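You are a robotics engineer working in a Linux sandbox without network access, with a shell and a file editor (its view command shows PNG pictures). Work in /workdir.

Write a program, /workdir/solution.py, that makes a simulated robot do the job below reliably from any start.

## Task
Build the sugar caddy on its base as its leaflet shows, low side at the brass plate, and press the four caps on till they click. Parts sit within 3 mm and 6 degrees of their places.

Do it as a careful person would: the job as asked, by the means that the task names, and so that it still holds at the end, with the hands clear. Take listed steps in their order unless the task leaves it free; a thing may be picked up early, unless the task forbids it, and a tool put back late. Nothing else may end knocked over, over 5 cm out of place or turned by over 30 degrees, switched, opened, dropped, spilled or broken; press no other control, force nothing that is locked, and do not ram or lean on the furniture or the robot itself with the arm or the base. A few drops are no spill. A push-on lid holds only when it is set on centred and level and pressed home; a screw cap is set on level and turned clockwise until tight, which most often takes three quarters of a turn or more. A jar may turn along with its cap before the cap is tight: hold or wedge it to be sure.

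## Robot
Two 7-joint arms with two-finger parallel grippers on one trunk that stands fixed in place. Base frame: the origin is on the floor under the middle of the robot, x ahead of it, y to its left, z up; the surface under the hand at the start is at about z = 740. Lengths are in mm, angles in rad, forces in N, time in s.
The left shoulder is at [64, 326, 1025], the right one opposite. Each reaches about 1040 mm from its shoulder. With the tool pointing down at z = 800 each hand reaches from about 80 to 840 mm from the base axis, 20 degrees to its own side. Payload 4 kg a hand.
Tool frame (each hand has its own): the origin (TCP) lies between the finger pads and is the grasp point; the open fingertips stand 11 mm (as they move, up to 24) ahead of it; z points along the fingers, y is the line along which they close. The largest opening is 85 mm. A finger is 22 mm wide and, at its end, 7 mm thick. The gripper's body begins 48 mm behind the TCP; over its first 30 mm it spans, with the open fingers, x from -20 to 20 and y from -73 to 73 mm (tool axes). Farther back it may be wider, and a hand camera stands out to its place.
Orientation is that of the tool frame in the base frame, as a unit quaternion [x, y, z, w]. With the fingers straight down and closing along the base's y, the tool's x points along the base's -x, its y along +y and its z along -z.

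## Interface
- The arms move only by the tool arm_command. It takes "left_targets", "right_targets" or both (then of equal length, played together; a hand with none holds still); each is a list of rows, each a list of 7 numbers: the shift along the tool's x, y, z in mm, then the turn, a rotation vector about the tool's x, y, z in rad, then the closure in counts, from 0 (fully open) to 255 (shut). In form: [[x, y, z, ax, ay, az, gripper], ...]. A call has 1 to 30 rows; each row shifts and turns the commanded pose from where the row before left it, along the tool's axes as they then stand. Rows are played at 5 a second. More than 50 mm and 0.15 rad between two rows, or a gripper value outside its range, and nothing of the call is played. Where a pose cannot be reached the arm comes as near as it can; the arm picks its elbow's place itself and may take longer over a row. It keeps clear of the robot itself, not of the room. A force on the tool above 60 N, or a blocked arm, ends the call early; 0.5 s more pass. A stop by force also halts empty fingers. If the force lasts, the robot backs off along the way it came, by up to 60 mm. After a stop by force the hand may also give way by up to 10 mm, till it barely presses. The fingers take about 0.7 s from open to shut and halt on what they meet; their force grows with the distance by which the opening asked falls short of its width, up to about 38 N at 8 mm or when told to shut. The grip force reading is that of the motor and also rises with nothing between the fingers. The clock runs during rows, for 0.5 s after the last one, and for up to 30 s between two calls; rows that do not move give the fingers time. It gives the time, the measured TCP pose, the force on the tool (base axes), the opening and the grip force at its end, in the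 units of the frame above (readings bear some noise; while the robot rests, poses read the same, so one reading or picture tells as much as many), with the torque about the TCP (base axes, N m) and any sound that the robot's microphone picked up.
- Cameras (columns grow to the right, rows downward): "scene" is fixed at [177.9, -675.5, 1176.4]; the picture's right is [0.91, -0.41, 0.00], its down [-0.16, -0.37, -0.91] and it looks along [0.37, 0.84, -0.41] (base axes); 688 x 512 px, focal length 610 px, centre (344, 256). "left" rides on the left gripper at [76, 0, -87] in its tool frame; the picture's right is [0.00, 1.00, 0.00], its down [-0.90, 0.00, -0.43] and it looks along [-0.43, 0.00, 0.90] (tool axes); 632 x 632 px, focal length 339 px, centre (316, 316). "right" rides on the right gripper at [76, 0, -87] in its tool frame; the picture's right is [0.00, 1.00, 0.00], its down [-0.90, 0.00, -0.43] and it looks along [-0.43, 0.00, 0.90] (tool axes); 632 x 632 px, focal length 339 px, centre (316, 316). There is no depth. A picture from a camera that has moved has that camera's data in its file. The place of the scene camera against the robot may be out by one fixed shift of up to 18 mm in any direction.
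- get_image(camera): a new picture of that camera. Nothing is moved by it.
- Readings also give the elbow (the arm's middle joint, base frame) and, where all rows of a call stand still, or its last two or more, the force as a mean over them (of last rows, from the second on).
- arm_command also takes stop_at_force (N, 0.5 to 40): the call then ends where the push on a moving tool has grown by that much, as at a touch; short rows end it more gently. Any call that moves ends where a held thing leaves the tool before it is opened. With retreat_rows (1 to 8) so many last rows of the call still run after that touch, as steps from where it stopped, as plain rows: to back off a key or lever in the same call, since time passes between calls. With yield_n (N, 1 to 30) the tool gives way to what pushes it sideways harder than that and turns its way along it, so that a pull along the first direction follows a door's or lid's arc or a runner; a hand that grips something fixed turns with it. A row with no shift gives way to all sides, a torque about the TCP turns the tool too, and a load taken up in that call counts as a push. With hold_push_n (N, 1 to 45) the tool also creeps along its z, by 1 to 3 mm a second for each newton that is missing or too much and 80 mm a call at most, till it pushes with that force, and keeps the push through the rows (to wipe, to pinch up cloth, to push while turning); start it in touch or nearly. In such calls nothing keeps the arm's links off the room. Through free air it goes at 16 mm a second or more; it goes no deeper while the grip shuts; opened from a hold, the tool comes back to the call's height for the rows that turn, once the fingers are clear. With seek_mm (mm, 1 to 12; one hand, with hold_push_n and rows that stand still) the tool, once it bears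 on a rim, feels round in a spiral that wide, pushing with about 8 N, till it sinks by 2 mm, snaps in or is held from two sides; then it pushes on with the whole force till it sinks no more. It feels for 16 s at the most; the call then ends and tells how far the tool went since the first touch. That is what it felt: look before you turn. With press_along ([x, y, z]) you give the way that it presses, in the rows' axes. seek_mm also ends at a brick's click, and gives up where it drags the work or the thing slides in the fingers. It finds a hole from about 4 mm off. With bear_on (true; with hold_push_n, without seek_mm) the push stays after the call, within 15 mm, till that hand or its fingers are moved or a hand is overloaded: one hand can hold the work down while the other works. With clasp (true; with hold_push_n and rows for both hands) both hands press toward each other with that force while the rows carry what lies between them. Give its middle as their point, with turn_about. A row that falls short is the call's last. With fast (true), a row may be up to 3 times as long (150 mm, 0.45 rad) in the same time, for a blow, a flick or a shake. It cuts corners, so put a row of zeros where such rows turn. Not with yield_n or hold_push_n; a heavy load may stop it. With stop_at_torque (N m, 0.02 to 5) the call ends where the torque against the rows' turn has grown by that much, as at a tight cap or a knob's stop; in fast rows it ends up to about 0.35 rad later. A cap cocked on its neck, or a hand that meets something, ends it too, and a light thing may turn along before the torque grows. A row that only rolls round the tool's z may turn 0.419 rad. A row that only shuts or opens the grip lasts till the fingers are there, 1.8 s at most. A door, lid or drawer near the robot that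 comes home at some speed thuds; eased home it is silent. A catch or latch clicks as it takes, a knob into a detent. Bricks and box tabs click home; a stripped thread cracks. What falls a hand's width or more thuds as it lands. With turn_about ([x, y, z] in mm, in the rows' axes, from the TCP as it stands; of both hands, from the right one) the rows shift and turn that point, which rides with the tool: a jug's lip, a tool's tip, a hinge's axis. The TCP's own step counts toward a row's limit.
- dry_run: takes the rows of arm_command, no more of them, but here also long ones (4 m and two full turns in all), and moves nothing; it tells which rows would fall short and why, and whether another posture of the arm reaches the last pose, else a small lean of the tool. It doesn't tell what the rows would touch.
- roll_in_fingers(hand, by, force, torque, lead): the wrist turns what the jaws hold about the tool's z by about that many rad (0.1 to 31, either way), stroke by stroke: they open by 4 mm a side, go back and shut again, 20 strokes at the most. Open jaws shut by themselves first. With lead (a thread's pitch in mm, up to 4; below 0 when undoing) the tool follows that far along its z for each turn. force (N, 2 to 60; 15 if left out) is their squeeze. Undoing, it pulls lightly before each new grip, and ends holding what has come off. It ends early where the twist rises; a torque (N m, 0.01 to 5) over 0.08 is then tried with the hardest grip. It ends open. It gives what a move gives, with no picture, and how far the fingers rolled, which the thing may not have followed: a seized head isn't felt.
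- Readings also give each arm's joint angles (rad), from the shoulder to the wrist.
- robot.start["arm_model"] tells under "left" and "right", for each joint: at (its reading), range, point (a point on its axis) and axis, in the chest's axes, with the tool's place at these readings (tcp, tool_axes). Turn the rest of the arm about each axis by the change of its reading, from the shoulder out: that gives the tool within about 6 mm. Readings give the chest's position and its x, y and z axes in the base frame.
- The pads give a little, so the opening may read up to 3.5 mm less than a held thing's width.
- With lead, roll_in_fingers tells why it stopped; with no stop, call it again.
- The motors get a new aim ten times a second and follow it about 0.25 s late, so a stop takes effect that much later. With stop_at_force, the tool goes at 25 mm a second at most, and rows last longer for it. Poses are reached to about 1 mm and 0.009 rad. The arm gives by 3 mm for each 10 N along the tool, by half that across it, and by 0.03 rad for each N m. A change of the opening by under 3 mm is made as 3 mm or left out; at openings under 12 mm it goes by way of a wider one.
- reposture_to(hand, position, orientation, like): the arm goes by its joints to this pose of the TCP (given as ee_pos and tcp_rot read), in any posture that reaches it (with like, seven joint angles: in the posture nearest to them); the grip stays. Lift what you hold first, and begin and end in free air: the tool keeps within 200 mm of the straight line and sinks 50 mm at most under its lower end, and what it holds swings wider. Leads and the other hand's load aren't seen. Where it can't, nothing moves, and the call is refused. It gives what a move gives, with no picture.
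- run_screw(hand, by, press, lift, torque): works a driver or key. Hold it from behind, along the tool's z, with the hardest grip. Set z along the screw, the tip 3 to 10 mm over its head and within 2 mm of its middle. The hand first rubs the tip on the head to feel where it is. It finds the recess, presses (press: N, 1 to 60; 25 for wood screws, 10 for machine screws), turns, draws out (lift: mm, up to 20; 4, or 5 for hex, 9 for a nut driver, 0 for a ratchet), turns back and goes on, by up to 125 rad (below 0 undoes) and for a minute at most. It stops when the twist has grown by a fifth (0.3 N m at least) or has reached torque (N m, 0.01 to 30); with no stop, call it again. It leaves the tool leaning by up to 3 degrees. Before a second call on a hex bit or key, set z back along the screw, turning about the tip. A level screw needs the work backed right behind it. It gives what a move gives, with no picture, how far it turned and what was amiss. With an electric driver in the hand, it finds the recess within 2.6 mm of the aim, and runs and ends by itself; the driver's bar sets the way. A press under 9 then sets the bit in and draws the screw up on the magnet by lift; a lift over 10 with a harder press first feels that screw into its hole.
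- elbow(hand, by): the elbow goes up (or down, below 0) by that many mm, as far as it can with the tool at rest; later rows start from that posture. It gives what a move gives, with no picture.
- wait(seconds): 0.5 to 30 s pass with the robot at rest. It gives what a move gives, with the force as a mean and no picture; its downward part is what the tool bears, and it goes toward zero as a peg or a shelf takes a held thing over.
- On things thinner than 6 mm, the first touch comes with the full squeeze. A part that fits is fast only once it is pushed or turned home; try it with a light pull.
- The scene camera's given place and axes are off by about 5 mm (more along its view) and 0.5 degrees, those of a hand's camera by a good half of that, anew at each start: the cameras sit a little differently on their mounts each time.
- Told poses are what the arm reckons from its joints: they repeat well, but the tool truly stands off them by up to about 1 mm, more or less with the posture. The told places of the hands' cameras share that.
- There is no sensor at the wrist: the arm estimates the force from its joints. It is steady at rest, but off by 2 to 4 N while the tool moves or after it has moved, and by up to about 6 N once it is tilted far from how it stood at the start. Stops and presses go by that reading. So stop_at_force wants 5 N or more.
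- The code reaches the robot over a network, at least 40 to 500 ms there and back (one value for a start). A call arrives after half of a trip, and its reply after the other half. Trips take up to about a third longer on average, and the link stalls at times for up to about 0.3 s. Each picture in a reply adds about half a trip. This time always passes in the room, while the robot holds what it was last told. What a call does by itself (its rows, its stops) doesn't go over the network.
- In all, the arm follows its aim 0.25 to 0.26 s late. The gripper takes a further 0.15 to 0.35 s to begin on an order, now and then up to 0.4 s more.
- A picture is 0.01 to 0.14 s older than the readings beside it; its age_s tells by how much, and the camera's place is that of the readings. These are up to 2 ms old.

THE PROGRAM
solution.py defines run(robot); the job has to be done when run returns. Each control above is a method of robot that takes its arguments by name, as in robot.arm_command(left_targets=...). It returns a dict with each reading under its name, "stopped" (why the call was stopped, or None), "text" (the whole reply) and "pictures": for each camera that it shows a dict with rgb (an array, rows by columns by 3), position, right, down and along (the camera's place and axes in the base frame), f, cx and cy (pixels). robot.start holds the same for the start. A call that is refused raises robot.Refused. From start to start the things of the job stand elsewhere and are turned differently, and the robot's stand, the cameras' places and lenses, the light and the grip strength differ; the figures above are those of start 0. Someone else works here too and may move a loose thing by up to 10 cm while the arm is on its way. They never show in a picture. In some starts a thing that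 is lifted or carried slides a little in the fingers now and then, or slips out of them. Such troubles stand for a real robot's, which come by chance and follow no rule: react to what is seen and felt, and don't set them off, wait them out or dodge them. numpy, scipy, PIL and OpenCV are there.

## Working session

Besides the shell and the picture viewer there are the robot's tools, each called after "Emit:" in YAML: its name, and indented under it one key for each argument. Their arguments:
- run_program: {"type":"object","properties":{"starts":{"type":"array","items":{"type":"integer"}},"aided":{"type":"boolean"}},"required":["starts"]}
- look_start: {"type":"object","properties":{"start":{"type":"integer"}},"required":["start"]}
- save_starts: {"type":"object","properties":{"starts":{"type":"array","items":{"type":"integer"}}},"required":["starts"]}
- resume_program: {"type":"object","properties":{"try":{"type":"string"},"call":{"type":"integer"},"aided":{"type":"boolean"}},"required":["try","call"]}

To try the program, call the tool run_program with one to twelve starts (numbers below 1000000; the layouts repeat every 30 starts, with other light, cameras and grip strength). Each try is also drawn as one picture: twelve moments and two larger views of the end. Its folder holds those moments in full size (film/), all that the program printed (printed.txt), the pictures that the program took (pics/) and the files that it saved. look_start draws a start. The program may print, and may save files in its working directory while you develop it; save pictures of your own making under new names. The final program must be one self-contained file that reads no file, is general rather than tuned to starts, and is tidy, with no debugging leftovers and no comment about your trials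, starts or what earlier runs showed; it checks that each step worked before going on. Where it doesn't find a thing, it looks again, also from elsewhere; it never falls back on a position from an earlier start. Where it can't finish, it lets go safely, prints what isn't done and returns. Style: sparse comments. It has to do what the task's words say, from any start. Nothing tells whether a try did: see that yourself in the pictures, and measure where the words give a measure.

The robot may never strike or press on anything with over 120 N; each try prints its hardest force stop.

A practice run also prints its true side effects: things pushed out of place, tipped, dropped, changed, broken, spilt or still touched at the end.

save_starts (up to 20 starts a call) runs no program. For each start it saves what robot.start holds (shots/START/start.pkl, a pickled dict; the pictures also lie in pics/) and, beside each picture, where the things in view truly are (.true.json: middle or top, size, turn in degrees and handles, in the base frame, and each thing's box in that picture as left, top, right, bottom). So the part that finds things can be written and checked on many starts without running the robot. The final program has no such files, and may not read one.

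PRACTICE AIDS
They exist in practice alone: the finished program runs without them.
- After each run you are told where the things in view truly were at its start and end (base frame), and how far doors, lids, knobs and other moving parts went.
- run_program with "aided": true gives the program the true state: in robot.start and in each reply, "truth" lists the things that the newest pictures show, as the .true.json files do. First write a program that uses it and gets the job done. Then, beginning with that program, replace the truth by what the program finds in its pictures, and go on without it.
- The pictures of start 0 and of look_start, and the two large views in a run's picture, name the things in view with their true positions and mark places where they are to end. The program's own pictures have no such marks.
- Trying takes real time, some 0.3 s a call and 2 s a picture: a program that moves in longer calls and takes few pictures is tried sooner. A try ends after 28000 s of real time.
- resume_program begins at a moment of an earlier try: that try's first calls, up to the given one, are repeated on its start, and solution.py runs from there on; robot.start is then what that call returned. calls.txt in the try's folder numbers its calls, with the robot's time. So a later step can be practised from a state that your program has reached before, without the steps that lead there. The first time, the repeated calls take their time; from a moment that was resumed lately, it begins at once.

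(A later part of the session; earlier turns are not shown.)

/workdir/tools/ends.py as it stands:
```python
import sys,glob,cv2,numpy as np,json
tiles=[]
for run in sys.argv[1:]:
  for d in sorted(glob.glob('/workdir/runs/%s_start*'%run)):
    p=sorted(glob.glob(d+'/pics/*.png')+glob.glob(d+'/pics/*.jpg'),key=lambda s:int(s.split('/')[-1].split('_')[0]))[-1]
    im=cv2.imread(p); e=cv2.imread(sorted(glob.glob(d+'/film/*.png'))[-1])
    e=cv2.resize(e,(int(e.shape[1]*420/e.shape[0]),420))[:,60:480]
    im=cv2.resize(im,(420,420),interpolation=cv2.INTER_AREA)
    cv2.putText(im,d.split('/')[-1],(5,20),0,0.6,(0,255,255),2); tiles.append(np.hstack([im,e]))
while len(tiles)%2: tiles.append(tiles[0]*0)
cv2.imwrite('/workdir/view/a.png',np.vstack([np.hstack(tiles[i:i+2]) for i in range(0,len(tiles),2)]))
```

```bash
cd /workdir; cat src/50_hand.py src/65_fallen.py src/90_main.py src/dev_extra.py
```

```text
# ---------------------------------------------------------------- the hands

DOWN = pose(rot=(0, PI, 0))
MOUNT = pose((76.2, 0, -86.7), (0, -np.arcsin(0.43), 0)) @ shift(yaw=PI / 2)
WRIST, UPPER_ARM, FOREARM = 309.0, 421.0, 314.0
PILLARS = np.array([(-80, 0), (60, 330), (60, -330)])


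class Setback(Exception):
    """A step that did not work out."""


class Rethink(Setback):
    """A plan that has to be changed, though nothing has moved."""


def tool_pose(p, heading, tilt=0.0):
    """Fingers down, the camera looking along the heading; tilt raises the camera's side."""
    return shift(*p, heading) @ pose(rot=(0, tilt, 0)) @ DOWN


def heading_of(T):
    return np.arctan2(-T[0, 1], T[1, 1])


def tilt_of(T):
    return -np.arcsin((shift(yaw=-heading_of(T)) @ T)[0, 2])


def camera_over(p, heading, tilt):
    """The tool pose that puts the camera at p."""
    T = tool_pose((0, 0, 0), heading, tilt)
    return shift(*(np.array(p) - apply(T, MOUNT[:3, 3]))) @ T


def tip_reach(opening):
    """How far the fingertips stand ahead of the TCP."""
    return np.interp(opening, (0, 18, 30, 42, 55, 70, 85), (24, 23.8, 23.0, 21.7, 19.5, 16, 11))


def tips_on(p, heading, tilt):
    """The pose of shut fingers that bear on the point p."""
    return tool_pose(p, heading, tilt) @ shift(x=np.clip(70 * tilt, -9.5, 9.5), z=-tip_reach(0))


def gripper_blocks(opening):
    """Convex blocks, as corner points in the tool frame, that cover the fingers and the palm."""
    y, z = opening / 2, tip_reach(opening)
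    knuckle = np.interp(opening, (0, 18, 50, 85), (-64, -70, -81, -93))
    outer = np.interp(opening, (0, 18, 50, 85), (63, 67, 73, 73))
    sides = [(11, [(y, z), (y + 7, z), (y + 13, z - 7), (y + 14, z - 40), (y, z - 40)]),
             (14, [(y + 14, z - 40), (y + 33, z - 45), (outer, knuckle), (outer - 20, knuckle - 8), (y, z - 50)]),
             (19.5, [(y + 1, z - 38), (y + 13, z - 38), (26, -85), (2, -85)])]
    blocks = [np.array([(x, s * a, b) for x in (-half, half) for a, b in ring])
              for half, ring in sides for s in (-1, 1)]
    return blocks + [np.array(list(itertools.product((-20, 20), (-24, 24), (-48, -90))), float)]


def between(A, B, turn=None, step=45.0, swing=0.14):
    """Poses from A (left out) to B, turning about the vertical by `turn` or else the short way."""
    if turn is None:
        turn = wrap(heading_of(B) - heading_of(A))
    rest = untwist(inv(shift(yaw=turn) @ A) @ B)[3:]
    travel = B[:3, 3] - A[:3, 3]
    n = int(max(1, np.ceil(norm(travel) / step), np.ceil((abs(turn) + norm(rest)) / swing)))
    out = []
    for k in np.arange(1, n + 1) / n:
        T = shift(yaw=turn * k) @ A @ pose(rot=rest * k)
        T[:3, 3] = A[:3, 3] + travel * k
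        out.append(T)
    return out


def at_height(T, z):
    return shift(z=z - T[2, 3]) @ T


class Hand:
    def __init__(self, robot, side):
        self.robot, self.side = robot, side
        self.sign = 1 if side == "left" else -1
        chest = np.array(robot.start["chest position"])
        self.shoulder = chest + robot.start["arm_model"][side]["point"][1]
        self.lens = np.eye(4)
        self.closure = 0
        self.load, self.width, self.hold, self.first_hold = None, 0.0, np.eye(4), np.eye(4)
        self.bias = np.zeros(3)
        self.heard = ""
        self.read(robot.start)

    def read(self, reply):
        turn = Rotation.from_quat(reply[self.side + "_tcp_rot"]).as_rotvec()
        self.T = pose(reply[self.side + "_ee_pos"] + self.bias, turn)
        self.opening = reply[self.side + "_opening"]
        self.force = np.array(reply[self.side + "_force"])
        self.joints = reply[self.side + "_joint angles"]
        self.elbow = np.array(reply[self.side + "_elbow"])
        self.heard += str(reply.get("heard") or "")
        if self.load:
            self.load.T = self.T @ self.hold
        return reply

    def rows(self, path, start):
        steps = [untwist(inv(A) @ B) for A, B in zip([start] + path[:-1], path)]
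        return [[*map(float, step), self.closure] for step in steps]

    def play(self, path, **options):
        """Plays a list of tool poses, taken as steps from the present reading."""
        rows = self.rows(path, self.T)
        for i in range(0, len(rows), 30):
            reply = self.read(self.robot.arm_command(**{self.side + "_targets": rows[i:i + 30]}, **options))
            if reply["stopped"]:
                break
        return reply

    def line(self, T, step=45.0, **options):
        return self.play(between(self.T, T, step=step), **options)

    def trim(self, point, move):
        """A small shift and turn about a point, in base axes.

        The arm skips steps under 1 mm or 0.009 rad, so it swings out and back along the axes concerned."""
        T = pose(point + move[:3], move[3:]) @ shift(*-point) @ self.T
        step = np.sign(move) * (2.4, 2.4, 0, 0, 0, 0.02)
        self.play([pose(T[:3, 3] - k * step[:3], -k * step[3:]) @ shift(*-T[:3, 3]) @ T for k in (2, 1, 0)])

    def grip(self, opening):
        """Drives the fingers to an opening; 0 shuts them with the full force."""
        self.closure = int(round(np.clip(255 - 3 * opening, 0, 255)))
        return self.play([self.T] * 2)

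    def hears(self, *words):
        return any(word in self.heard for word in words)

    def feels(self, width):
        return -4 < self.opening - width < 1 + 0.06 * width

    def take(self, part, hold, width):
        self.load, self.width, self.hold, self.first_hold = part, width, hold, hold
        part.T = self.T @ hold

    def posture(self, T):
        """With the elbow up: the wrist's distance, its bend and roll, and the forearm's bearing."""
        to_wrist = apply(T, (0, 0, -WRIST)) - self.shoulder
        d = norm(to_wrist)
        ahead = to_wrist / d
        up = np.array([0, 0, 1]) - ahead[2] * ahead
        a = np.arccos(np.clip((d * d + UPPER_ARM ** 2 - FOREARM ** 2) / (2 * d * UPPER_ARM), -1, 1))
        forearm = to_wrist - UPPER_ARM * (np.cos(a) * ahead + np.sin(a) * up / norm(up))
        f = forearm @ T[:3, :3] / norm(forearm)
        return d, np.arccos(f[2]), -self.sign * np.arctan2(f[1], f[0]), np.arctan2(to_wrist[1], to_wrist[0])

    def strain(self, T):
        """0 for an easy pose, about 1 for a doubtful one, 10 and more out of reach."""
        d, bend, roll, _ = self.posture(T)
        near = norm(T[:2, 3] - np.linspace(0, WRIST, 4)[:, None, None] * T[:2, 2] - PILLARS).min()
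        excess = ((d - 660) / 50, (330 - d) / 50, (bend - 1.75) / 0.2, (abs(roll) - 2.4) / 0.6, (190 - near) / 40)
        return sum(max(0, v) ** 2 for v in excess) + 10 * (d > 728)

    def turns_to(self, T, start, roll, bearing):
        """The turns about the vertical that lead to T, the one that suits the wrist first."""
        _, _, new_roll, new_bearing = self.posture(T)
        wanted = -self.sign * (new_roll - roll) + wrap(new_bearing - bearing)
        short = wrap(heading_of(T) - heading_of(start))
        return sorted((short, short - np.copysign(2 * PI, short)), key=lambda turn: abs(turn - wanted))

    def turns(self, T):
        forearm = apply(self.T, (0, 0, -WRIST)) - self.elbow
        return self.turns_to(T, self.T, self.joints[6], np.arctan2(forearm[1], forearm[0]))

    def reaches(self, path):
        """Asks the robot whether it could follow the path from where it is."""
        path = path[::-1][::len(path) // 30 + 1][::-1]
        try:
            return "every row is in reach" in self.robot.dry_run(
                **{self.side + "_targets": self.rows(path, self.T)})["text"]
        except self.robot.Refused:
            return False

    def reposture(self, T):
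        """Goes to T by the joints, with the elbow upright if that can be done."""
        goal = dict(position=T[:3, 3].tolist(), orientation=Rotation.from_matrix(T[:3, :3]).as_quat().tolist())
        for like in (dict(like=[-0.6 * self.sign, 0.2, 0, 1.6, 0, 1.3, 0]), {}):
            with contextlib.suppress(self.robot.Refused):
                return self.read(self.robot.reposture_to(hand=self.side, **goal, **like))
        raise Setback(f"the {self.side} arm finds no way aside")

    def look(self):
        picture = self.robot.get_image(camera=self.side)["pictures"][self.side]
        view = self.view(picture)
        self.bias += view.tool[:3, 3] - self.T[:3, 3]
        self.T = view.tool
        if self.load:
            self.load.T = self.T @ self.hold
        return view

    def view(self, picture):
        axes = np.array([picture["right"], picture["down"], picture["along"]]).T
        told = pose(picture["position"], Rotation.from_matrix(axes).as_rotvec())
        view = View(picture, told @ self.lens)
        view.told, view.tool, view.hand = told, told @ inv(MOUNT), self
        mask = np.zeros(view.blocked.shape, np.uint8)
        for block in gripper_blocks(self.opening):
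            block = block.copy()
            block[:, 2] = np.maximum(block[:, 2], -85)
            uv = view.project(apply(view.tool, block))
            cv2.fillConvexPoly(mask, cv2.convexHull(uv.round().astype(np.int32)), 1)
        view.blocked = cv2.dilate(mask, np.ones((7, 7), np.uint8)) > 0
        return view



# ---------------------------------------------------------------- finding a part that has fallen

def gradients(view):
    """The slopes of the three colours' logarithms, along the picture's right and down."""
    image = np.log(view.smooth + 25)
    return [cv2.Sobel(image, cv2.CV_32F, *order, scale=1 / 8) for order in ((1, 0), (0, 1))]


def edge_cloud(views, scene, rack_x):
    """Points in space on the edges that the views agree on and that belong to nothing known."""
    slopes, heights, found = [gradients(view) for view in views], TABLE + np.arange(-3, 130, 1.5), []
    for view, (gx, gy) in zip(views, slopes):
        grain = max(np.median(np.hypot(gx, gy).max(-1)), 0.003)
        ridges = cv2.Canny(*((20 * g / grain).astype(np.int16) for g in (gx, gy)), 45, 80, L2gradient=True)
        by_kit = cv2.dilate(colours(view)["wood"] + colours(view)["brass"], np.ones((7, 7), np.uint8))
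        uv = np.argwhere((ridges * by_kit > 0) & ~view.blocked)[:, ::-1].astype(float)
        if len(uv) < 50:
            continue
        uv = uv[::len(uv) // 6000 + 1]
        here = np.stack([view.read(uv, gx), view.read(uv, gy)], -1)
        normal = np.linalg.svd(here)[2][:, 0]
        a, b, c = (norm(view.read(uv + k * normal, gx) * normal[:, :1] + view.read(uv + k * normal, gy) * normal[:, 1:])
                   for k in (-1, 0, 1))
        uv += normal * (0.5 * (c - a) / np.maximum(2 * b - a - c, 1e-6)).clip(-1, 1)[:, None]
        X = view.on_plane(uv[:, None], heights[:, None])
        here = np.concatenate([view.read(uv, gx), view.read(uv, gy), 0.05 * np.log(view.read(uv) + 25)], -1)[:, None]
        cost = 0
        for other, (ox, oy) in zip(views, slopes):
            if other is not view:
                at = other.project(X)
                there = np.concatenate([other.read(at, ox), other.read(at, oy), 0.05 * np.log(other.read(at) + 25)], -1)
                miss = norm(there - here) / (norm(there[..., :6]) + norm(here[..., :6]) + 0.005)
                cost = cost + np.where(other.shows(at), np.minimum(miss, 0.7), 0.5) / (len(views) - 1)
        k, i = cost[:, 1:-1].argmin(1) + 1, np.arange(len(uv))
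        rival = np.where(abs(np.arange(len(heights)) - k[:, None]) > 5, cost, 1).min(1)
        found.append(X[i, k][(cost[i, k] < 0.35) & (rival > cost[i, k] + 0.08)])
    trees, X = [cKDTree(X) for X in found], np.vstack(found + [np.zeros((0, 3))])
    X = X[sum((tree.query(X)[0] < 1.8 for tree in trees), np.zeros(len(X))) > 2]
    X = X[(X[:, 2] > TABLE + 4) & (X[:, 0] > 60) & (depth_behind(X, rack_x) > -18)]
    X = X[gaps(X, scene, 4) > 3]
    _, cell, count = np.unique((X / 2.5).round(), axis=0, return_inverse=True, return_counts=True)
    return np.stack([np.bincount(cell.ravel(), v, len(count)) for v in X.T], -1) / count[:, None]


def tangents(X):
    """The points that lie on lines, and the lines' directions."""
    near = cKDTree(X).query_ball_point(X, 8)
    rows = []
    for p, group in zip(X, near):
        if len(group) > 4:
            middle = X[group].mean(0)
            _, spread, axes = np.linalg.svd(X[group] - middle, full_matrices=False)
            if spread[1] < 0.35 * spread[0]:
                rows.append(np.r_[middle + axes[0] * ((p - middle) @ axes[0]), axes[0]])
    return np.reshape(rows, (-1, 6))


def pair_frames(A, B):
    """For pairs of points with directions: a frame at the first, and what the second looks like in it."""
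    d = B[:, :3] - A[:, :3]
    x = A[:, 3:] * np.where((d * A[:, 3:]).sum(1, keepdims=True) < 0, -1, 1)
    z = np.cross(x, d)
    along, off = (d * x).sum(1), norm(z)
    z /= off[:, None] + 1e-9
    F = np.tile(np.eye(4), (len(A), 1, 1))
    F[:, :3] = np.stack([x, np.cross(z, x), z, A[:, :3]], -1)
    looks = np.c_[0.5 * along, off, 10 * abs(np.einsum("ni,nij->nj", B[:, 3:], F[:, :3, :3]))]
    keep = (off > 15) & (along > 4)
    return F[keep], looks[keep]


def register(shape, cloud, number=14):
    """Distinct poses that lay the shape's upper edges on many points of the cloud, the best first."""
    lines = tangents(cloud) if len(cloud) > 20 else cloud[:0]
    if len(lines) < 15:
        return []
    rng = np.random.default_rng(0)
    model = np.c_[shape.points, shape.dirs][shape.convex]
    frames, looks = pair_frames(*model[rng.integers(len(model), size=(2, 120000))])
    A, B = lines[rng.integers(len(lines), size=(2, 20000))]
    close = norm(A[:, :3] - B[:, :3]) < 0.8 * norm(shape.high - shape.low)
    seen, wanted = (v[:500] for v in pair_frames(A[close], B[close]))
    if not len(seen):
        return []
    miss, k = cKDTree(looks).query(wanted, 30)
    poses = (seen[:, None] @ np.linalg.inv(frames[k]))[miss < 4]
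    low = shape.low - 4
    cells = np.stack(np.meshgrid(*map(np.arange, low, shape.high + 5), indexing="ij"), -1)
    gap, index = cKDTree(model[:, :3]).query(cells, distance_upper_bound=5)
    pull = (shape.out[shape.convex][index % len(model)], np.exp(-0.5 * (gap / 1.8) ** 2))
    sample, scores = rng.permutation(cloud)[:400], []
    for T in np.array_split(poses, len(poses) // 500 + 1):
        at = ((sample - T[:, None, :3, 3]) @ T[:, :3, :3] - low).round().astype(int)
        at = tuple(np.moveaxis(at.clip(0, np.array(gap.shape) - 1), -1, 0))
        upward = (pull[0][at] * T[:, None, 2, :3]).sum(-1) > -0.3
        scores.append((pull[1][at] * upward).sum(1))
    found = []
    for T in poses[np.argsort(-np.concatenate(scores))[:600]]:
        corners = apply(T, [shape.low, shape.high, (shape.low[0], *shape.high[1:])])
        if len(found) < number and all(abs(corners - other).max() > 9 for _, other in found):
            found.append((T, corners))
    return [T for T, _ in found]


def middle_of(body):
    return body.T @ shift(*(body.shape.low + body.shape.high) / 2)


def fit_freely(views, body, scene, slack):
    """Fits a body that may lie any way, within about so many mm."""
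    size = np.maximum(body.shape.high - body.shape.low, 150 if body.name == "cap" else 30) / 2
    sigma = slack * np.r_[1, 1, 1, 1 / np.maximum(np.roll(size, 1), np.roll(size, 2))]
    return fit_edges(views, [body], scene, middle_of(body), sigma)


def guess_cap(views, cloud):
    """Poses with every tilt, where the cloud has most points on brass."""
    for view in views:
        brass = cv2.dilate(colours(view)["brass"], np.ones((9, 9), np.uint8))
        cloud = cloud[view.read(view.project(cloud), brass) > 0.5]
    near = max(cKDTree(cloud).query_ball_point(cloud, 24), key=len, default=[])
    if len(near) < 12:
        return []
    p = (cloud[near].min(0) + cloud[near].max(0)) / 2
    return [shift(*p, 2 * PI * k / n) @ pose(rot=(tilt, 0, 0)) @ shift(z=-7)
            for tilt, n in ((0, 1), (PI, 1), (PI / 4, 6), (PI / 2, 8)) for k in range(n)]


def guess_fallen(views, cloud, name, scene):
    """Likely poses of a part that lies anyhow, the best first."""
    if name == "cap":
        return guess_cap(views, cloud)
    tried = []
    for T in register(SHAPES[name], cloud):
        body = Body(name, SHAPES[name], T)
        support = fit_freely(views[::2], body, scene, 1.5).support
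        if support > 0.6 and lowest(body) > TABLE - 8:
            tried.append((support, body.T))
    return [T for _, T in sorted(tried, key=lambda t: -t[0])[:3]]


def lowest(body):
    return apply(body.T, body.shape.corners)[:, 2].min()


def dowel_contrast(views, post, scene):
    """How much brighter the place of the post's dowel is than what is beside it."""
    p, found = apply(post.T, (0, 0, top_of(post.name) + 4)), [0.0]
    for view in views:
        ray = (view.T[:3, 3] - p) / norm(view.T[:3, 3] - p)
        side = np.cross(ray, post.T[:3, 2])
        if view.clear(np.array([p + 6 * ray]), scene + [post])[0]:
            a, b, c = np.log(view.read(view.project(p + np.outer((-8, 0, 8), side / norm(side))))[:, 0] + 25)
            found.append(np.tanh((b - max(a, c)) / 0.2))
    return float(np.mean(found))


def right_way_up(views, cap, scene):
    """From -1 to 1: is it the dome that shines and the underside that is evenly lit?"""
    ring, votes, weight = np.vstack([circle(r, 16) for r in (7.5, 9.5, 11.5)]), 0.0, 0.2
    for view in views:
        eye = apply(inv(cap.T), view.T[:3, 3])
        facing, X = eye[2] / norm(eye), apply(cap.T, np.c_[ring, np.full(48, 13.0 * (eye[2] > 0))])
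        seen = view.clear(X, [body for body in scene if body is not cap])
        if abs(facing) > 0.3 and seen.sum() > 24:
            low, high = np.percentile(np.log(view.read(view.project(X[seen]))[:, 0] + 10), (15, 85))
            note("face", facing, high - low)  # DEV
            votes, weight = votes + facing * np.tanh((high - low - 0.25) / 0.08), weight + abs(facing)
    return votes / weight


def turned_over(name):
    return pose((0, 0, top_of(name)), (PI, 0, 0))


def settle_fallen(views, name, poses, scene):
    """The best of the poses by views from all round; posts and caps are also tried the other way up."""
    tried = []
    for T in poses:
        body = Body(name, SHAPES[name], T)
        support = fit_freely(views, body, scene, 2.5).support
        tried.append((support + 0.15 * (name == "cap" and abs(T[2, 2]) > 0.9), support, body))
    _, support, body = max(tried, key=lambda t: t[0])
    if width_of(name) > THICK:
        tried, T, clue = [], body.T, right_way_up if name == "cap" else dowel_contrast
        for end, k in itertools.product((np.eye(4), turned_over(name)), range(1 if name == "cap" else 4)):
            body = Body(name, SHAPES[name], T @ end @ shift(yaw=k * PI / 2))
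            support = fit_freely(views, body, scene, 1).support
            tried.append((support + 0.2 * clue(views, body, scene), support, body))
        note("ends", " ".join("%.2f/%.2f" % t[:2] for t in tried))  # DEV
        _, support, body = max(tried, key=lambda t: t[0])
    return support, body


def run(robot):
    job = Job(robot)
    done = job.work()
    job.leave()
    if not done:
        left = [f"{len(places)} x {name}" for name, places, _ in job.open_steps()]
        print("Not done:", ", ".join(left or ["the last checks"]))


# ---- dev hooks
import pickle, traceback, time
_LOG, _V, _TRUTH = [], [], [None]
_NAMES = {'caddy base': 'base', 'low front board': 'front board', 'tall back board': 'back board', 'sloped end board': 'end board', 'brass post cap': 'cap'}
def _fmt(a):
    if isinstance(a, (np.ndarray, list)) and len(a) and not isinstance(a[0], str):
        a = np.array(a, float)
        if len(a) >= 6: return "[" + " ".join("%.2f" % v for v in a[:3]) + " | " + " ".join("%.1f" % (1000 * v) for v in a[3:6]) + "".join(" %.2f" % v for v in a[6:]) + "]"
        return "[" + " ".join("%.2f" % v for v in a) + "]"
    return "%.2f" % a if isinstance(a, (float, np.floating)) else str(a)
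_CALLS = [0]
def note(*a):
    with open("log.txt", "a") as f: f.write("p%d c%d " % (len(_V) - 1, _CALLS[0]) + " ".join(_fmt(v) for v in a) + "\n")
_look, _fit, _run = Hand.look, fit_edges, run
def _look2(self):
    v = _look(self); v.n = len(_V); _V.append(dict(told=v.told, tool=v.tool, f=v.f, centre=v.centre, side=self.side, opening=self.opening, read=self.T.copy(), lens=self.lens.copy(), truth=_TRUTH[0], load=self.load and (self.load.name, self.load.T.copy())))
    cv2.imwrite("v%03d.png" % v.n, v.rgb[:, :, ::-1])
    if self.load and _TRUTH[0]:
        s = self.load.shape; c = apply(self.load.T, (s.low + s.high) / 2)
        ts = [t for t in _TRUTH[0] if _NAMES.get(t["name"], t["name"]) == self.load.name]
        if ts:
            t = min(ts, key=lambda t: norm(t["centre"] - c))
            if norm(t["centre"] - c) < 60: note("true-believed", (t["centre"] - c) @ v.tool[:3, :3], "tilt", t["tilt"], "believed %.1f" % np.degrees(np.arccos(min(1, self.load.T[2, 2]))))
    return v
Hand.look = _look2
def fit_edges(views, bodies, scene, pivot, sigma, search=True):
    before = [b.T.copy() for b in bodies]
    r = _fit(views, bodies, scene, pivot, sigma, search)
    if len(views) == 1:
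        _LOG.append(dict(n=views[0].n, T=views[0].T.copy(), before=before, bodies=[(b.name, b.T.copy()) for b in bodies], scene=[(b.name, b.T.copy()) for b in scene if b not in bodies], pivot=pivot.copy(), sigma=sigma, search=search, support=r.support, count=r.count, move=r.move))
    return r
class _Proxy:
    def __init__(self, robot): self._r, self.start, self.Refused = robot, robot.start, robot.Refused
    def __getattr__(self, name):
        def call(**k):
            _CALLS[0] += 1
            r = getattr(self._r, name)(**k)
            if name == "get_image": _TRUTH[0] = r.get("truth")
            if name == "dry_run" and "every row is in reach" not in r["text"]: note("dry", r["text"][:160].replace("\n", " "))
            if name != "dry_run" and (r.get("heard") or r.get("stopped")): note("EVENT", r.get("t"), r.get("heard"), str(r.get("stopped"))[:110], r.get("left_opening"), r.get("right_opening"), r.get("left_ee_pos"), r.get("right_ee_pos"))
            return r
        return call
def run(robot):
    t0 = time.process_time()
    try:
        _run(_Proxy(robot))
    except Exception:
        print(traceback.format_exc()[-900:])
    finally:
        note("cpu", time.process_time() - t0)
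        pickle.dump((_V, _LOG), open("fits.pkl", "wb"))
```

```bash
cd /workdir; cat src/70_plan.py; cat tools/dev.py tools/ed.py tools/fits.py tools/brief.sh; cat /tmp/t31.py
```

```text
# ---------------------------------------------------------------- choosing a hand and a grasp

CLEAR_Z = TABLE + 145
SKIM = 40.0
PULL_HEIGHT, PULL_DEEPER = 7.0, 11.0


def open_width(name):
    return width_of(name) + (9 if width_of(name) == THICK else 12)


@functools.lru_cache(maxsize=64)
def hand_points(opening):
    """Points all over the gripper, its camera and the wrist, in the tool frame."""
    blocks = gripper_blocks(opening) + [np.array(list(itertools.product(*sides)), float) for sides in (
        ((20, 110), (-35, 35), (-78, -130)), ((-60, 0), (-30, 30), (-85, -130)))]
    lines = [np.linspace(p, q, 2 + int(norm(q - p) / 9)) for block in blocks
             for p, q in itertools.combinations(block, 2)]
    rings = [np.c_[circle(48), np.full(12, z)] for z in range(-90, -340, -30)]
    return np.unique(np.vstack(lines + rings).round(), axis=0)


def depth_behind(X, rack_x):
    """How far each point stays in front of the leaflet and its stand, which lean away behind the racks."""
    h = X[:, 2] - TABLE
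    return rack_x + np.minimum(115 + 0.55 * h, 195) + 5 * np.maximum(h - 280, 0) - X[:, 0]


def room_behind(X, rack_x):
    return depth_behind(X, rack_x).min()


def cells(X):
    """The grid's row and column under each point."""
    return ((X[..., :2] - GRID[0, 0]) / CELL).round().astype(np.int32).clip(0, np.array(GRID.shape[:2]) - 1)


def relief(scene):
    """For each cell of the table, the height of whatever stands on it or close by."""
    heights = np.full(GRID.shape[:2], TABLE, np.float32)
    for X in sorted((apply(body.T, body.shape.corners) for body in scene), key=lambda X: X[:, 2].max()):
        cv2.fillConvexPoly(heights, cv2.convexHull(cells(X)[:, ::-1].astype(np.int32)), X[:, 2].max())
    return cv2.dilate(heights, cv2.getStructuringElement(cv2.MORPH_ELLIPSE, (15, 15)))


def heights_under(X, heights):
    return heights[tuple(np.moveaxis(cells(X), -1, 0))]


def low_routes(hand, T, turn, heights, base, rack_x):
    """Ways to T that keep a load just above the heights, first those on which a slip would do least harm."""
    load = apply(hand.hold, np.vstack([hand.load.shape.corners, hand.load.shape.points])[::5])
    X, found = np.vstack([load, hand_points(hand.opening)[::4]]), []
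    least = min(0, *(room_behind(apply(P, X), rack_x) for P in (hand.T, T))) - 3
    straight = between(hand.T, T, turn, step=999, swing=0.02)
    for dx, dy, share in itertools.product((0, -60, 60, -120), (0, -60, 60, -130, 130, -260, 260), (0.5, 0, 1)):
        via = straight[int(share * (len(straight) - 1))].copy()
        via[:3, 3] = (hand.T + T)[:3, 3] / 2 + (dx, dy, 0)
        path = [hand.T] + between(hand.T, via, share * turn, 30) + between(via, T, (1 - share) * turn, 30)
        Y = np.array([apply(at_height(P, 0), X) for P in path])
        z = (heights_under(Y, heights) - Y[..., 2]).max(1)
        z[[0, -1]] = np.maximum(z[[0, -1]], (hand.T[2, 3], T[2, 3]))
        k = np.arange(len(z))
        z = (ndimage.maximum_filter1d(z, 3) - 30 * abs(k[:, None] - k)).max(1)
        Y[..., 2] += z[:, None]
        if room_behind(Y.reshape(-1, 3), rack_x) > least:
            (front, _, foot), back = Y[:, :len(load)].min(1).T, Y[:, :len(load), 0].max(1)
            beyond = np.maximum(rack_x - 280 - front, back - rack_x - 130).clip(None, 0)
            over_cells = (hand.load.name == "cap") * over(base, Y[:, :len(load)].mean(1), -15)
            risk = ((foot - TABLE + 20) ** 2 * (1 + 4 * np.exp(beyond / 50) + 6 * over_cells)).sum()
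            found.append((risk, [at_height(P, height) for P, height in zip(path, z)]))
    for _, path in sorted(found, key=lambda way: way[0])[:9:4]:
        yield between(hand.T, path[0], step=30) + path[1:] + between(path[-1], T, step=30)


def high_routes(hand, T, turn, rack_x):
    """Ways to T that go up, across over everything on the table, and down."""
    X = hand_points(hand.opening)[::4]
    if hand.load:
        X = np.vstack([X, apply(hand.hold, hand.load.shape.corners)])
    z = CLEAR_Z - min((X @ P[2, :3]).min() for P in [hand.T, DOWN] + between(hand.T, T, step=999))
    A, B = ends = [at_height(P, max(z, P[2, 3])) for P in (hand.T, T)]
    least = min(0, *(room_behind(apply(P, X), rack_x) for P in (hand.T, A, B, T))) - 3
    detours = [[shift(x=min(0, x - P[0, 3])) @ P for P in ends] for x in (420, 350)]
    detours.append([tool_pose((400, P[1, 3], P[2, 3] + 40), heading_of(P)) for P in ends])
    for across in [between(A, B, turn)] + [between(A, C) + between(C, D, turn) + between(D, B) for C, D in detours]:
        if all(room_behind(apply(P, X), rack_x) > least for P in across):
            yield between(hand.T, A) + across + between(B, T)


def crowding(gap):
    return max(0, (7 - gap) / 4) ** 2 + 20 * (gap < 0.5)


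def pose_cost(T, points, scene, rack_x):
    """What it costs that a hand at T comes close to the bodies or to the leaflet."""
    X = apply(T, points)
    near = [body for body in scene if norm(body.T[:2, 3] - T[:2, 3]) < 300]
    return crowding(min(gaps(X, near, 7).min(), room_behind(X, rack_x) + 20))


def pair_cost(hand, A, points_a, B, points_b):
    """What it costs that this hand is at A while the other one is at B."""
    gap = cKDTree(apply(A, points_a)).query(apply(B, points_b), distance_upper_bound=40)[0].min()
    wrists = hand.sign * (apply(A, (0, 0, -WRIST)) - apply(B, (0, 0, -WRIST)))[1]
    return crowding((gap - 8) / 2) + max(0, (200 - wrists) / 50) ** 2


def grasps(name):
    """Tool poses in a part's frame, each with a cost."""
    if name == "cap":
        options = [(h, tilt, 25.0 + 11 * abs(tilt), 10 * abs(tilt)) for h in range(0, 360, 30)
                   for tilt in (0, 0.12, -0.12)]
    elif "post" in name:
        options = [(h, tilt, top_of(name) - 2, 3 * abs(tilt) + 2 * (tilt < 0)) for h in range(0, 360, 90)
                   for tilt in (0, 0.22, 0.44, -0.22, -0.44)]
    else:
        options = [(h, tilt, top_of(name) + (7 if name == "long divider" else 3), cost) for h in (0, 180)
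                   for tilt, cost in ((0.4, 0), (0.22, 0.7), (0, 2), (-0.22, 4), (-0.4, 5))]
    return [(tool_pose((0, 0, z), np.radians(h), tilt), cost) for h, tilt, z, cost in options]


def twins(name):
    """The turns about the vertical that leave a part as it is."""
    if name == "cap":
        return [shift(yaw=k * PI / 6) for k in range(12)]
    return [shift(yaw=a) for a in (0, PI)[:2 if name in ("front board", "back board", "long divider") else 1]]


class Plan:
    def __init__(self, cost, hand, part, grasp, place):
        self.cost, self.hand, self.part, self.grasp, self.place = cost, hand, part, grasp, place
        self.origin = part.T

    def resembles(self, other):
        return (self.hand is other.hand and self.part.name == other.part.name
                and abs(self.place @ self.grasp - other.place @ other.grasp).max() < 0.3
                and norm(self.origin[:3, 3] - other.origin[:3, 3]) < 10)


def plans(hands, parts, places, base, scene, rack_x):
    """All ways to bring one of the parts to one of the places on the base, the easiest first."""
    name = parts[0].name
    points, known = hand_points(open_width(name)), {}

    def cost_at(T, part):
        key = (id(part), T.round(2).tobytes())
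        if key not in known:
            cost = pose_cost(T, points, [body for body in scene if body is not part], rack_x)
            known[key] = [cost + max(hand.strain(shift(z=z) @ T) for z in (0, 70, 140)) for hand in hands]
        return known[key]

    found = []
    for part, (grasp, cost) in itertools.product(parts, grasps(name)):
        take = [0] * len(hands) if part.fallen else cost_at(part.T @ grasp, part)
        for place in (p @ twin for p in places for twin in twins(name)):
            put = cost_at(base @ place @ grasp, None)
            found += [Plan(cost + a + b, hand, part, grasp, place) for hand, a, b in zip(hands, take, put)]
    return sorted(found, key=lambda plan: plan.cost)


def caps_next(caps, places):
    """The caps and the places to choose from: short posts first, and for them the nearest caps."""
    short = [T for T in places if T[1, 3] < 0]
    tall = [T for T in places if T[1, 3] > 0]
    returned = [cap for cap in caps if cap.for_tall_post]
    if returned and tall:
        return returned, tall
    if short:
        return sorted(caps, key=lambda cap: cap.T[0, 3])[:len(short)], short
    return caps, tall


def pulling_plans(hands, cap, base, scene, rack_x):
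    """Ways for one hand to grip a cap on a short post while the other holds the front board down beside it."""
    x = apply(inv(base), cap.T[:3, 3])[0]
    outward = yaw_of(base) + PI * (x < 0)
    grips = [(tool_pose(apply(cap.T, (0, 0, PULL_HEIGHT)), outward + PI + turn, -lean), lean + abs(turn))
             for turn in (0, -0.5, 0.5) for lean in (0, 0.15, 0.3)]
    holds = [(tips_on(apply(base, (x - np.sign(x) * reach, -HALF_Y, 46)), outward + turn, -lean), reach / 40 + lean)
             for reach in (48, 60) for turn in (0, -0.5, 0.5) for lean in (0.4, 0.5, 0.6)]
    wide, shut = (X[X[:, 2] < -30][::3] for X in (hand_points(open_width("cap")), hand_points(0)))
    found = []
    for puller, holder in itertools.permutations(hands):
        firsts = [(puller.strain(A) + pose_cost(shift(z=-PULL_DEEPER) @ A, wide, scene, rack_x) + cost, A)
                  for A, cost in grips]
        seconds = [(holder.strain(B) + pose_cost(B, shut, scene, rack_x) + cost, B) for B, cost in holds]
        found += [(a + b + pair_cost(puller, shift(z=-PULL_DEEPER) @ A, wide, B, shut), puller, A, holder, B)
                  for (a, A), (b, B) in itertools.product(firsts, seconds) if a + b < 15]
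    return [way[1:] for way in sorted(found, key=lambda way: way[0])]


def free_spots(scene, rack_x, number=3):
    """Roomy places on the table, among the things that stand on it and near the robot's middle."""
    feet = np.vstack([apply(body.T, body.shape.corners)[:, :2] for body in scene])
    hull = cv2.convexHull(feet.astype(np.float32))
    score = np.full(GRID.shape[:2], -9.0)
    for i in itertools.product(range(0, len(GRID), 6), range(0, GRID.shape[1], 6)):
        x, y = GRID[i]
        if x < rack_x + 20 and abs(y) < 400 and cv2.pointPolygonTest(hull, (x, y), True) > -10:
            room = gaps(np.array([(x, y, TABLE + z) for z in (10, 40, 70)]), scene, 65).min()
            score[i] = min(room, 65) - 0.05 * np.hypot(x - 420, y) if room > 35 else -9
    return [GRID[i] for i, value in peaks(score, number, 70) if value > 0]


# ---------------------------------------------------------------- taking up a part that has fallen

def pinches(name):
    """Frames in a part whose y is a line to close the fingers along, each with the part's width there."""
    if name == "cap":
        return [(shift(yaw=k * PI / 6) @ shift(x, 0, 7), 30.0) for k in range(6) for x in (-10, 0, 10)]
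    if "post" in name:
        return [(shift(z=z, yaw=yaw), 28.0) for z in np.linspace(12, top_of(name) - 10, 5) for yaw in (0, PI / 2)]
    half, slope = SHAPES[name].high[0], top_of(name, 1) - top_of(name)
    by_faces = [(shift(x, 0, z), THICK) for x in np.linspace(22 - half, half - 22, 7)
                for z in (10, top_of(name, x) - 10)]
    by_edges = [(pose((x, 0, top_of(name, x) / 2), (0, -slope / 2, 0)) @ pose(rot=(PI / 2, 0, 0)), top_of(name, x))
                for x in ((-52, 52) if half < 100 else (-85, -62, 62, 85))]
    return by_faces + by_edges


def catch_width(width):
    return min(width + 10, 85)


def hand_gap(T, points, scene):
    X = apply(T, points)
    return min(X[:, 2].min() - TABLE, gaps(X, [b for b in scene if norm(b.T[:2, 3] - T[:2, 3]) < 300], 7).min())


def catches(hands, part, scene, rack_x):
    """All ways to grip the part as it lies: cost, hand, grasp and width, the easiest first."""
    pad, found = np.array(list(itertools.product(range(-10, 11, 2), [0], np.arange(-29.5, 0)))), []
    core, least = (Shape([], plain=[([circle(3.5)], 1, 11)]), 30) if part.name == "cap" else (part.shape, 60)
    for (frame, width), flip, angle in itertools.product(pinches(part.name), (0, PI), np.arange(24) * PI / 12):
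        tips = frame @ pose(rot=(0, angle, 0)) @ shift(yaw=flip)
        if (part.T @ tips)[2, 2] > -0.45:
            continue
        shut, wide = hand_points(width), hand_points(catch_width(width))
        for depth in (16, 11, 7, 3, 1, 0, -1, -3):
            area = 2 * core.contains(apply(tips @ shift(z=depth), pad)).sum()
            grasp = tips @ shift(z=depth - tip_reach(width))
            T = part.T @ grasp
            if area < least or min(hand.strain(T) for hand in hands) > 6 or (gap := hand_gap(T, shut, scene)) < 0.8:
                continue
            gap = min(gap + 2, *(hand_gap(T @ shift(z=-back), wide, scene + [part]) for back in (0, 20, 45)))
            if gap > 0.8 and (room := room_behind(apply(T, wide), rack_x)) > -52:
                lever = norm((T - middle_of(part))[:2, 3])
                cost = 4.5 * least / area + crowding(gap) / 2 + lever / 80 - min(room, 0) / 10
                found += [(cost + max(hand.strain(shift(z=z) @ T) for z in (0, 140)), hand, grasp, width)
                          for hand in hands]
                break
    return sorted((catch for catch in found if catch[0] < 14), key=lambda catch: catch[0])


def stands(hand, grasp, width, spots, scene, rack_x):
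    """Upright poses on the spots for a part in this grasp, each with its cost."""
    points = hand_points(catch_width(width))
    drop = max(0, 2 - apply(grasp, points)[:, 2].min())
    if drop > 35 or grasp[2, 2] > -0.4:
        return []
    poses = [(max(hand.strain(shift(z=z) @ T @ grasp) for z in (0, 100)), T)
             for T in (shift(*p, TABLE, k * PI / 6) for p in spots for k in range(12))]
    return [(strain + drop / 2 + pose_cost(T @ grasp, points, scene, rack_x), T)
            for strain, T in sorted(poses, key=lambda way: way[0])[:14]]


def free_slots(hand, grasp, width, racks, scene, rack_x):
    """Poses in the racks' empty slots for a board in this grasp, each with its cost."""
    if width > THICK or grasp[2, 2] > -0.7:
        return []
    boards = [body for body in scene if body.name != "rack"]
    slots = [rack.T @ shift(y=k * RACK_PITCH, yaw=yaw) for rack in racks for k in range(4) for yaw in (0, PI)]
    return [(2 + max(hand.strain(shift(z=z) @ T @ grasp) for z in (0, 120)) + abs(hand.shoulder[1] - T[1, 3]) / 300
             + pose_cost(T @ grasp, hand_points(18), scene, rack_x), T)
            for T in slots if gaps(apply(T, [(x, 0, 20) for x in range(-120, 121, 20)]), boards, 8).min() > 7]


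def meetings(giver, held, width, plan, heights, rack_x):
    """Poses in mid-air at which a part can pass from the giver's grasp to the plan's, each with its cost."""
    a, b = held[:3, 2], plan.grasp[:3, 2]
    if not -0.8 < a @ b < 0.6:
        return []
    ours = apply(held, hand_points(catch_width(width))[::2])
    theirs = apply(plan.grasp, hand_points(open_width(plan.part.name))[::2])
    theirs = np.vstack([theirs, theirs + (0, 0, 25)])
    gap = cKDTree(ours).query(theirs, distance_upper_bound=30)[0].min()
    if gap < 7:
        return []
    up, across = -(a + b) / norm(a + b), giver.sign * (b - a) / norm(b - a)
    frame = np.eye(4)
    frame[:3] = np.c_[np.cross(across, up), across, up, (held + plan.grasp)[:3, 3] / 2]
    X, found = np.vstack([ours[::3], theirs[::3], plan.part.shape.corners]), []
    for back, lean, turn in itertools.product((160, 90, 20), (0, -0.4, -0.8), (0, -0.5, 0.5)):
        M = pose((rack_x - back, 0, 0), (0, lean, 0)) @ shift(yaw=turn) @ inv(frame)
        Y = apply(M, X)
        z = (heights_under(Y, heights) - Y[:, 2]).max() + 15
        M = shift(z=z) @ M
        cost = giver.strain(M @ held) + plan.hand.strain(M @ plan.grasp) + abs(lean) + abs(turn) + (z - TABLE) / 150
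        found.append((cost + crowding(gap / 2) + crowding(room_behind(apply(M, X), rack_x)), M))
    return found
import glob,sys,pickle,json,time
sys.path.insert(0,'/workdir/tools')
from mont import mont
for _f in sorted(glob.glob('/workdir/src/[0-8]*.py')): exec(compile(open(_f).read(),_f,'exec'))
np.set_printoptions(precision=3,suppress=True,linewidth=170)
def cam_T(P):
    T=np.eye(4); T[:3,:3]=Rotation.from_matrix(np.array([P['right'],P['down'],P['along']]).T).as_matrix(); T[:3,3]=P['position']; return T
def tool_T(d,h):
    T=np.eye(4); T[:3,:3]=Rotation.from_quat(d[h+'_tcp_rot']).as_matrix(); T[:3,3]=d[h+'_ee_pos']; return T
def load(f):
    P,d=pickle.load(open(f,'rb')); b=np.zeros((632,632),bool); b[365:]=True
    v=View(P,cam_T(P),b); v.d=d; return v
def draw(v,bodies,scene=(),sc=2,crop=None,gam=0.7,pad=25):
    im=cv2.resize(np.ascontiguousarray((255*(v.rgb[:,:,::-1]/255.)**gam).astype(np.uint8)),None,fx=sc,fy=sc,interpolation=cv2.INTER_CUBIC)
    X,uv,n=v.edges(bodies,scene)
    for p in (uv+0.5)*sc-0.5: cv2.circle(im,(int(round(p[0])),int(round(p[1]))),0 if sc<2.5 else 1,(0,255,0),-1)
    if crop is True and len(uv):
        a=np.maximum(uv.min(0)-pad,0)*sc; b=(uv.max(0)+pad)*sc; im=im[int(a[1]):int(b[1]),int(a[0]):int(b[0])]
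    elif crop: im=im[int(crop[1]*sc):int(crop[3]*sc),int(crop[0]*sc):int(crop[2]*sc)]
    return np.ascontiguousarray(im)
def resid(v,bodies,scene=()):
    X,uv,n=v.edges(bodies,scene); slope,light=v.profiles(uv,n,3)
    a,b,c=slope[:,:-2],slope[:,1:-1],slope[:,2:]
    at=np.arange(-5,6)*.5+0.25*(c-a)/np.maximum(2*b-a-c,1e-6)
    w=edge_weight(b,light[:,1:-1])*((b>a)&(b>=c)); k=(w*b/(1+(at/2)**2)).argmax(1); i=np.arange(len(X))
    return X,uv,n,at[i,k],w[i,k]*uncrowded(uv,n)
class FakeRobot:
    class Refused(Exception): pass
    def __init__(s,n): s.start=pickle.load(open(f'/workdir/shots/{n%30}/start.pkl','rb'))
def truth(n):
    T={}
    for c in ('scene','left','right'):
        for t in json.load(open(f'/workdir/shots/{n%30}/pics/000_{c}.true.json'))['things']: T[(t['name'],tuple(t['centre']))]=t
    return list(T.values())
NAMES={'caddy base':'base','low front board':'front board','tall back board':'back board','sloped end board':'end board','brass post cap':'cap'}
def true_bodies(n):
    out=[]
    for t in truth(n):
        k=NAMES.get(t['name'],t['name'])
        if k in SHAPES: out.append(Body(k,SHAPES[k],shift(*t['centre'][:2],t['foot_top_z'][k=='base'],np.radians(t['yaw']))))
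    return out
def survey(run,n):
    r=FakeRobot(n); H={s:Hand(r,s) for s in('left','right')}; V=[]
    for tag,side,P,T,op in pickle.load(open(f'/workdir/runs/{run}_start{n}/survey.pkl','rb')):
        H[side].opening=op; v=H[side].view(P); v.tag,v.side,v.read_T=tag,side,T; V.append(v)
    return V
def note(*a): print(*a)
def runlog(d):
    d=glob.glob('/workdir/runs/'+d+'*')[0]; V,L=pickle.load(open(d+'/fits.pkl','rb')); return d,V,L
def runview(d,V,n,T=None):
    v=V[n]; h=Hand(FakeRobot(1),v['side']); h.opening=v['opening']
    P=dict(rgb=cv2.imread(d+'/v%03d.png'%n)[:,:,::-1].copy(),f=v['f'],cx=v['centre'][0]+.5,cy=v['centre'][1]+.5,position=v['told'][:3,3],right=v['told'][:3,0],down=v['told'][:3,1],along=v['told'][:3,2])
    if T is not None: h.lens=inv(v['told'])@T
    return h.view(P)
def mk(l): return [Body(n,SHAPES[n],T.copy()) for n,T in l]
def sub(p, pairs):
    p='/workdir/src/'+p; s=open(p).read()
    for a,b in pairs:
        assert s.count(a)==1,(p,a,s.count(a)); s=s.replace(a,b)
    open(p,'w').write(s)
def cut(p,a,b,new):
    p='/workdir/src/'+p; s=open(p).read(); i=s.index(a); j=s.index(b,i) if b else len(s); open(p,'w').write(s[:i]+new+s[j:])
# usage: fits.py run scale cols n1 n2 ...   draws the fits made in these pictures
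exec(open('/workdir/tools/dev.py').read())
d,V,L=runlog(sys.argv[1]); sc=float(sys.argv[2]); ims=[]
for a in sys.argv[4:]:
    n=int(a.split(':')[0]); F=[l for l in L if l['n']==n]; v=runview(d,V,n,F[-1]['T'] if F else None)
    im=cv2.resize(np.ascontiguousarray((255*(v.rgb[:,:,::-1]/255.)**.7).astype(np.uint8)),None,fx=sc,fy=sc,interpolation=cv2.INTER_CUBIC if sc>1 else cv2.INTER_AREA)
    done=[]
    for l in F[::-1]:
        B=[b for b in mk(l['bodies']) if not any(b.name==o.name and norm(b.T[:3,3]-o.T[:3,3])<15 for o in done)]; done+=B
        if not B or a.endswith(':'): continue
        X,uv,nn=v.edges(B,mk(l['scene'])+[b for b in mk(l['bodies']) if not any(norm(b.T[:3,3]-o.T[:3,3])<1e-6 for o in B)])
        for p in (uv+.5)*sc-.5: cv2.circle(im,(int(round(p[0])),int(round(p[1]))),0 if sc<2.5 else 1,(0,255,0) if len(l['bodies'])>1 or B[0].name=='base' else (255,255,0),-1)
    if ':' in a and a.split(':')[1]:
        c=[int(int(x)*sc) for x in a.split(':')[1].split(',')]; im=np.ascontiguousarray(im[c[1]:c[3],c[0]:c[2]])
    else: im=np.ascontiguousarray(im[:int(540*sc)])
    cv2.putText(im,'%d '%n+' '.join('%.2f'%l['support'] for l in F[:6]),(4,14),0,.5,(0,0,255),1); ims.append(im)
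cv2.imwrite('/workdir/view/a.png',mont(ims,int(sys.argv[3])))
#!/bin/bash
# usage: brief.sh RUN [N]
for d in /workdir/runs/$1_start*; do echo "=========== $(basename $d)"; grep "=====\|SETBACK\|FORCED\|aside\|fallen\|set down\|reposture\|gone\|moved\|cpu\|thud\|taken\|felt" $d/log.txt | cut -c1-130 | head -${2:-60}; echo "dry failures: $(grep -c ' dry ' $d/log.txt)"; done
exec(open('/workdir/tools/dev.py').read())
import glob,re,collections
res=collections.defaultdict(list)
for d0 in sorted(glob.glob('/workdir/runs/04[5-7]_start*')):
    d,V,L=runlog(d0.split('/')[-1])
    for l in L:
        name=l['bodies'][0][0]
        if len(l['bodies'])==1 and width_of(name)==THICK and name in SHAPES and name not in('base','rack') and tuple(np.round(l['sigma'][:3],2))==(1.0,0.3,0.3):
            v=runview(d,V,l['n'],l['T']); b=mk(l['bodies'])[0]; T0=l['before'][0]; b.T=T0
            X,uv,nn=v.edges([b],[]); q=apply(inv(T0),X)
            far=np.sign(apply(inv(T0),v.T[:3,3])[0]); end=(abs(q[:,1])<4)&(q[:,0]*far>b.shape.high[0]-1)
            if not end.any(): res[name].append('  --'); continue
            ds=np.arange(-7,7.01,.1); sc=[]
            for s in ds:
                u=v.project(X[end]+T0[:3,0]*far*s); sc.append(norm(v.read(u+nn[end]*.5)-v.read(u-nn[end]*.5)).mean())
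            s=ds[np.argmax(sc)]; fitted=(inv(T0)@l['bodies'][0][1])[0,3]*far
            res[name].append('%s%s%+.1f/%+.1f'%(d0.split('start')[-1],'^' if far>0 else 'v',s,fitted))
for k,v in res.items(): print(k,' '.join(v))
```

```bash
cd /workdir; python3 /tmp/t31.py; python3 tools/ends.py 047
```

```text
front board   -- 18^-0.1/-0.1 19^+0.8/+0.7 20^+0.1/+0.8 21^-0.1/-0.0 22v+0.4/+0.1 23^-0.3/-0.5   -- 25^-0.3/-0.2 26^-0.1/-0.2 27^+1.2/+0.2 27v-0.7/-0.7 28^+0.2/-0.0 29^+0.2/-0.1 300^+0.3/+0.0 301^+0.1/-0.1   -- 303^+2.7/-0.2 304^-0.6/-0.6 305^-0.0/-0.1 306^+0.3/-0.5 307^+0.1/-0.9 308^-0.0/-0.3 309^-0.2/-0.3 310^+0.1/-0.1 311^-0.4/-0.4
back board 15^-0.0/-0.1 18^-0.7/-0.7 19^+0.4/-0.3 20^-0.4/-0.4 21^-0.8/-0.8 22^+0.6/+0.4 23^+0.1/+0.0 24^+1.2/+0.8 25^-0.7/-0.7 26^+1.0/+0.4 27^+0.3/+0.3 28^+0.6/+0.4 29^+0.4/+0.2 300^+1.0/+0.8 301^-0.2/-0.3   -- 303^+1.3/-0.5 304^-0.5/-0.5 305^-0.2/-0.2 306^+0.4/-0.3 307^+6.7/+0.4 308^-0.4/-0.5 309^-0.7/-0.7 310^-0.1/-0.4 311^-0.9/-0.9
end board 15^-1.4/+1.3 15^-1.2/+1.2 18^-1.8/-1.0 18^-1.0/-0.1 19^-1.5/+0.7 19^-1.3/+1.1 20^-1.4/-0.3 20^-1.4/-0.8 21^+0.4/+0.2 21^-0.4/-0.4 22^-0.1/-0.0 22^-0.6/-0.5 23^-1.6/-0.9 23^-0.2/+0.0 24^-0.2/-0.3 24^+0.3/+0.3 25^-0.6/+0.3 25^-0.9/+0.1 26^+0.1/+0.1 26^+0.3/+0.4 27^-1.6/-1.7 27^-0.3/-0.4 28^-0.0/-0.1 28^-0.5/-0.5 29^-0.3/-0.9 29^-0.4/-0.4 300^+0.7/+0.7 300^-0.5/+0.0 301^+0.6/+0.2 301^-0.3/-0.5 302^-0.5/-0.4 302^+0.2/+0.2 303^+0.6/+0.6 303^-1.3/-1.4 304^-0.9/+0.3 304^-1.2/-0.3 305v-0.1/+0.5 305v-0.5/-0.2 305^-1.6/-0.6 306^-0.7/-0.9 306^-0.2/-0.2 307^-6.0/-0.0 307v-0.3/-0.2 307v+0.1/+0.3 307^+0.2/+0.1 308^-1.3/-0.5 308^-0.9/+0.5 309^-1.3/-1.3 309^-0.2/+0.4 310^-0.9/-0.7 310^-0.7/-0.6 311v+0.5/-0.0 311^-0.2/+0.2
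long divider   --   --   -- 18^+4.0/+0.6   --   --   --   -- 20^+0.4/+0.2   -- 21^+0.1/+0.5   -- 22^+0.7/-0.2   -- 23^+0.1/+0.3   --   --   --   --   -- 26^+0.6/-0.2   --   --   --   -- 28^+0.5/+0.1   --   --   -- 300^+1.9/+1.1   -- 301v-0.1/-0.5   --   --   -- 303^+1.5/-1.5   -- 304^-0.2/-0.1   --   --   -- 306^+1.3/+0.2   --   -- 307^+5.2/-0.6   -- 308^+0.4/+0.2   --   -- 309^+3.4/-0.3 309^-0.7/-0.5   -- 310^-0.2/-0.4   -- 311v-0.3/-0.3
sloped divider 15^-0.6/-0.6 15^+0.3/+0.3 18^-0.8/-0.8 18^+0.2/+0.2 19^-0.6/-0.6 19^-1.6/-1.6 20^-0.1/-0.1 20^-0.6/-0.6 21^+0.4/+0.4 21^-0.3/-0.3 22^-0.2/-0.2 22^-0.4/-0.4 23^-0.1/-0.1 23^+0.4/+0.4 24^+1.7/-0.4 24^+0.6/+0.6 25^-0.5/-0.4 25^-0.0/+0.0 26^+0.7/+0.7 26^+0.7/+0.7 27^+1.9/-0.5 27^+1.5/-0.2 27^-0.2/-0.1 27^+0.4/+0.4 28^-0.9/-0.9 28^+0.6/+0.6 29^-0.5/-0.5 29^-0.1/-0.1 300^+1.3/+1.3 300^-1.0/-1.0 301^+1.7/-0.6 301^+0.7/+0.7 301^-0.1/-0.1 302^+0.2/+0.3 302^+0.1/+0.1 303^-3.2/-0.0 303^+1.5/-0.3 303^-0.4/-0.4 303^-0.6/-0.6 304^-1.2/-1.1 304^-0.2/-0.2 305^-1.2/-1.1 305^-0.3/-0.3 306^-0.6/-0.6 306^+0.4/+0.4 307v-0.0/-0.1 307v+0.6/+0.6 308^-0.3/-0.3 308^+0.3/+0.3 310^-1.0/-1.0 310^-0.4/-0.4 311^+0.1/+0.1 311^-0.9/-0.9
```

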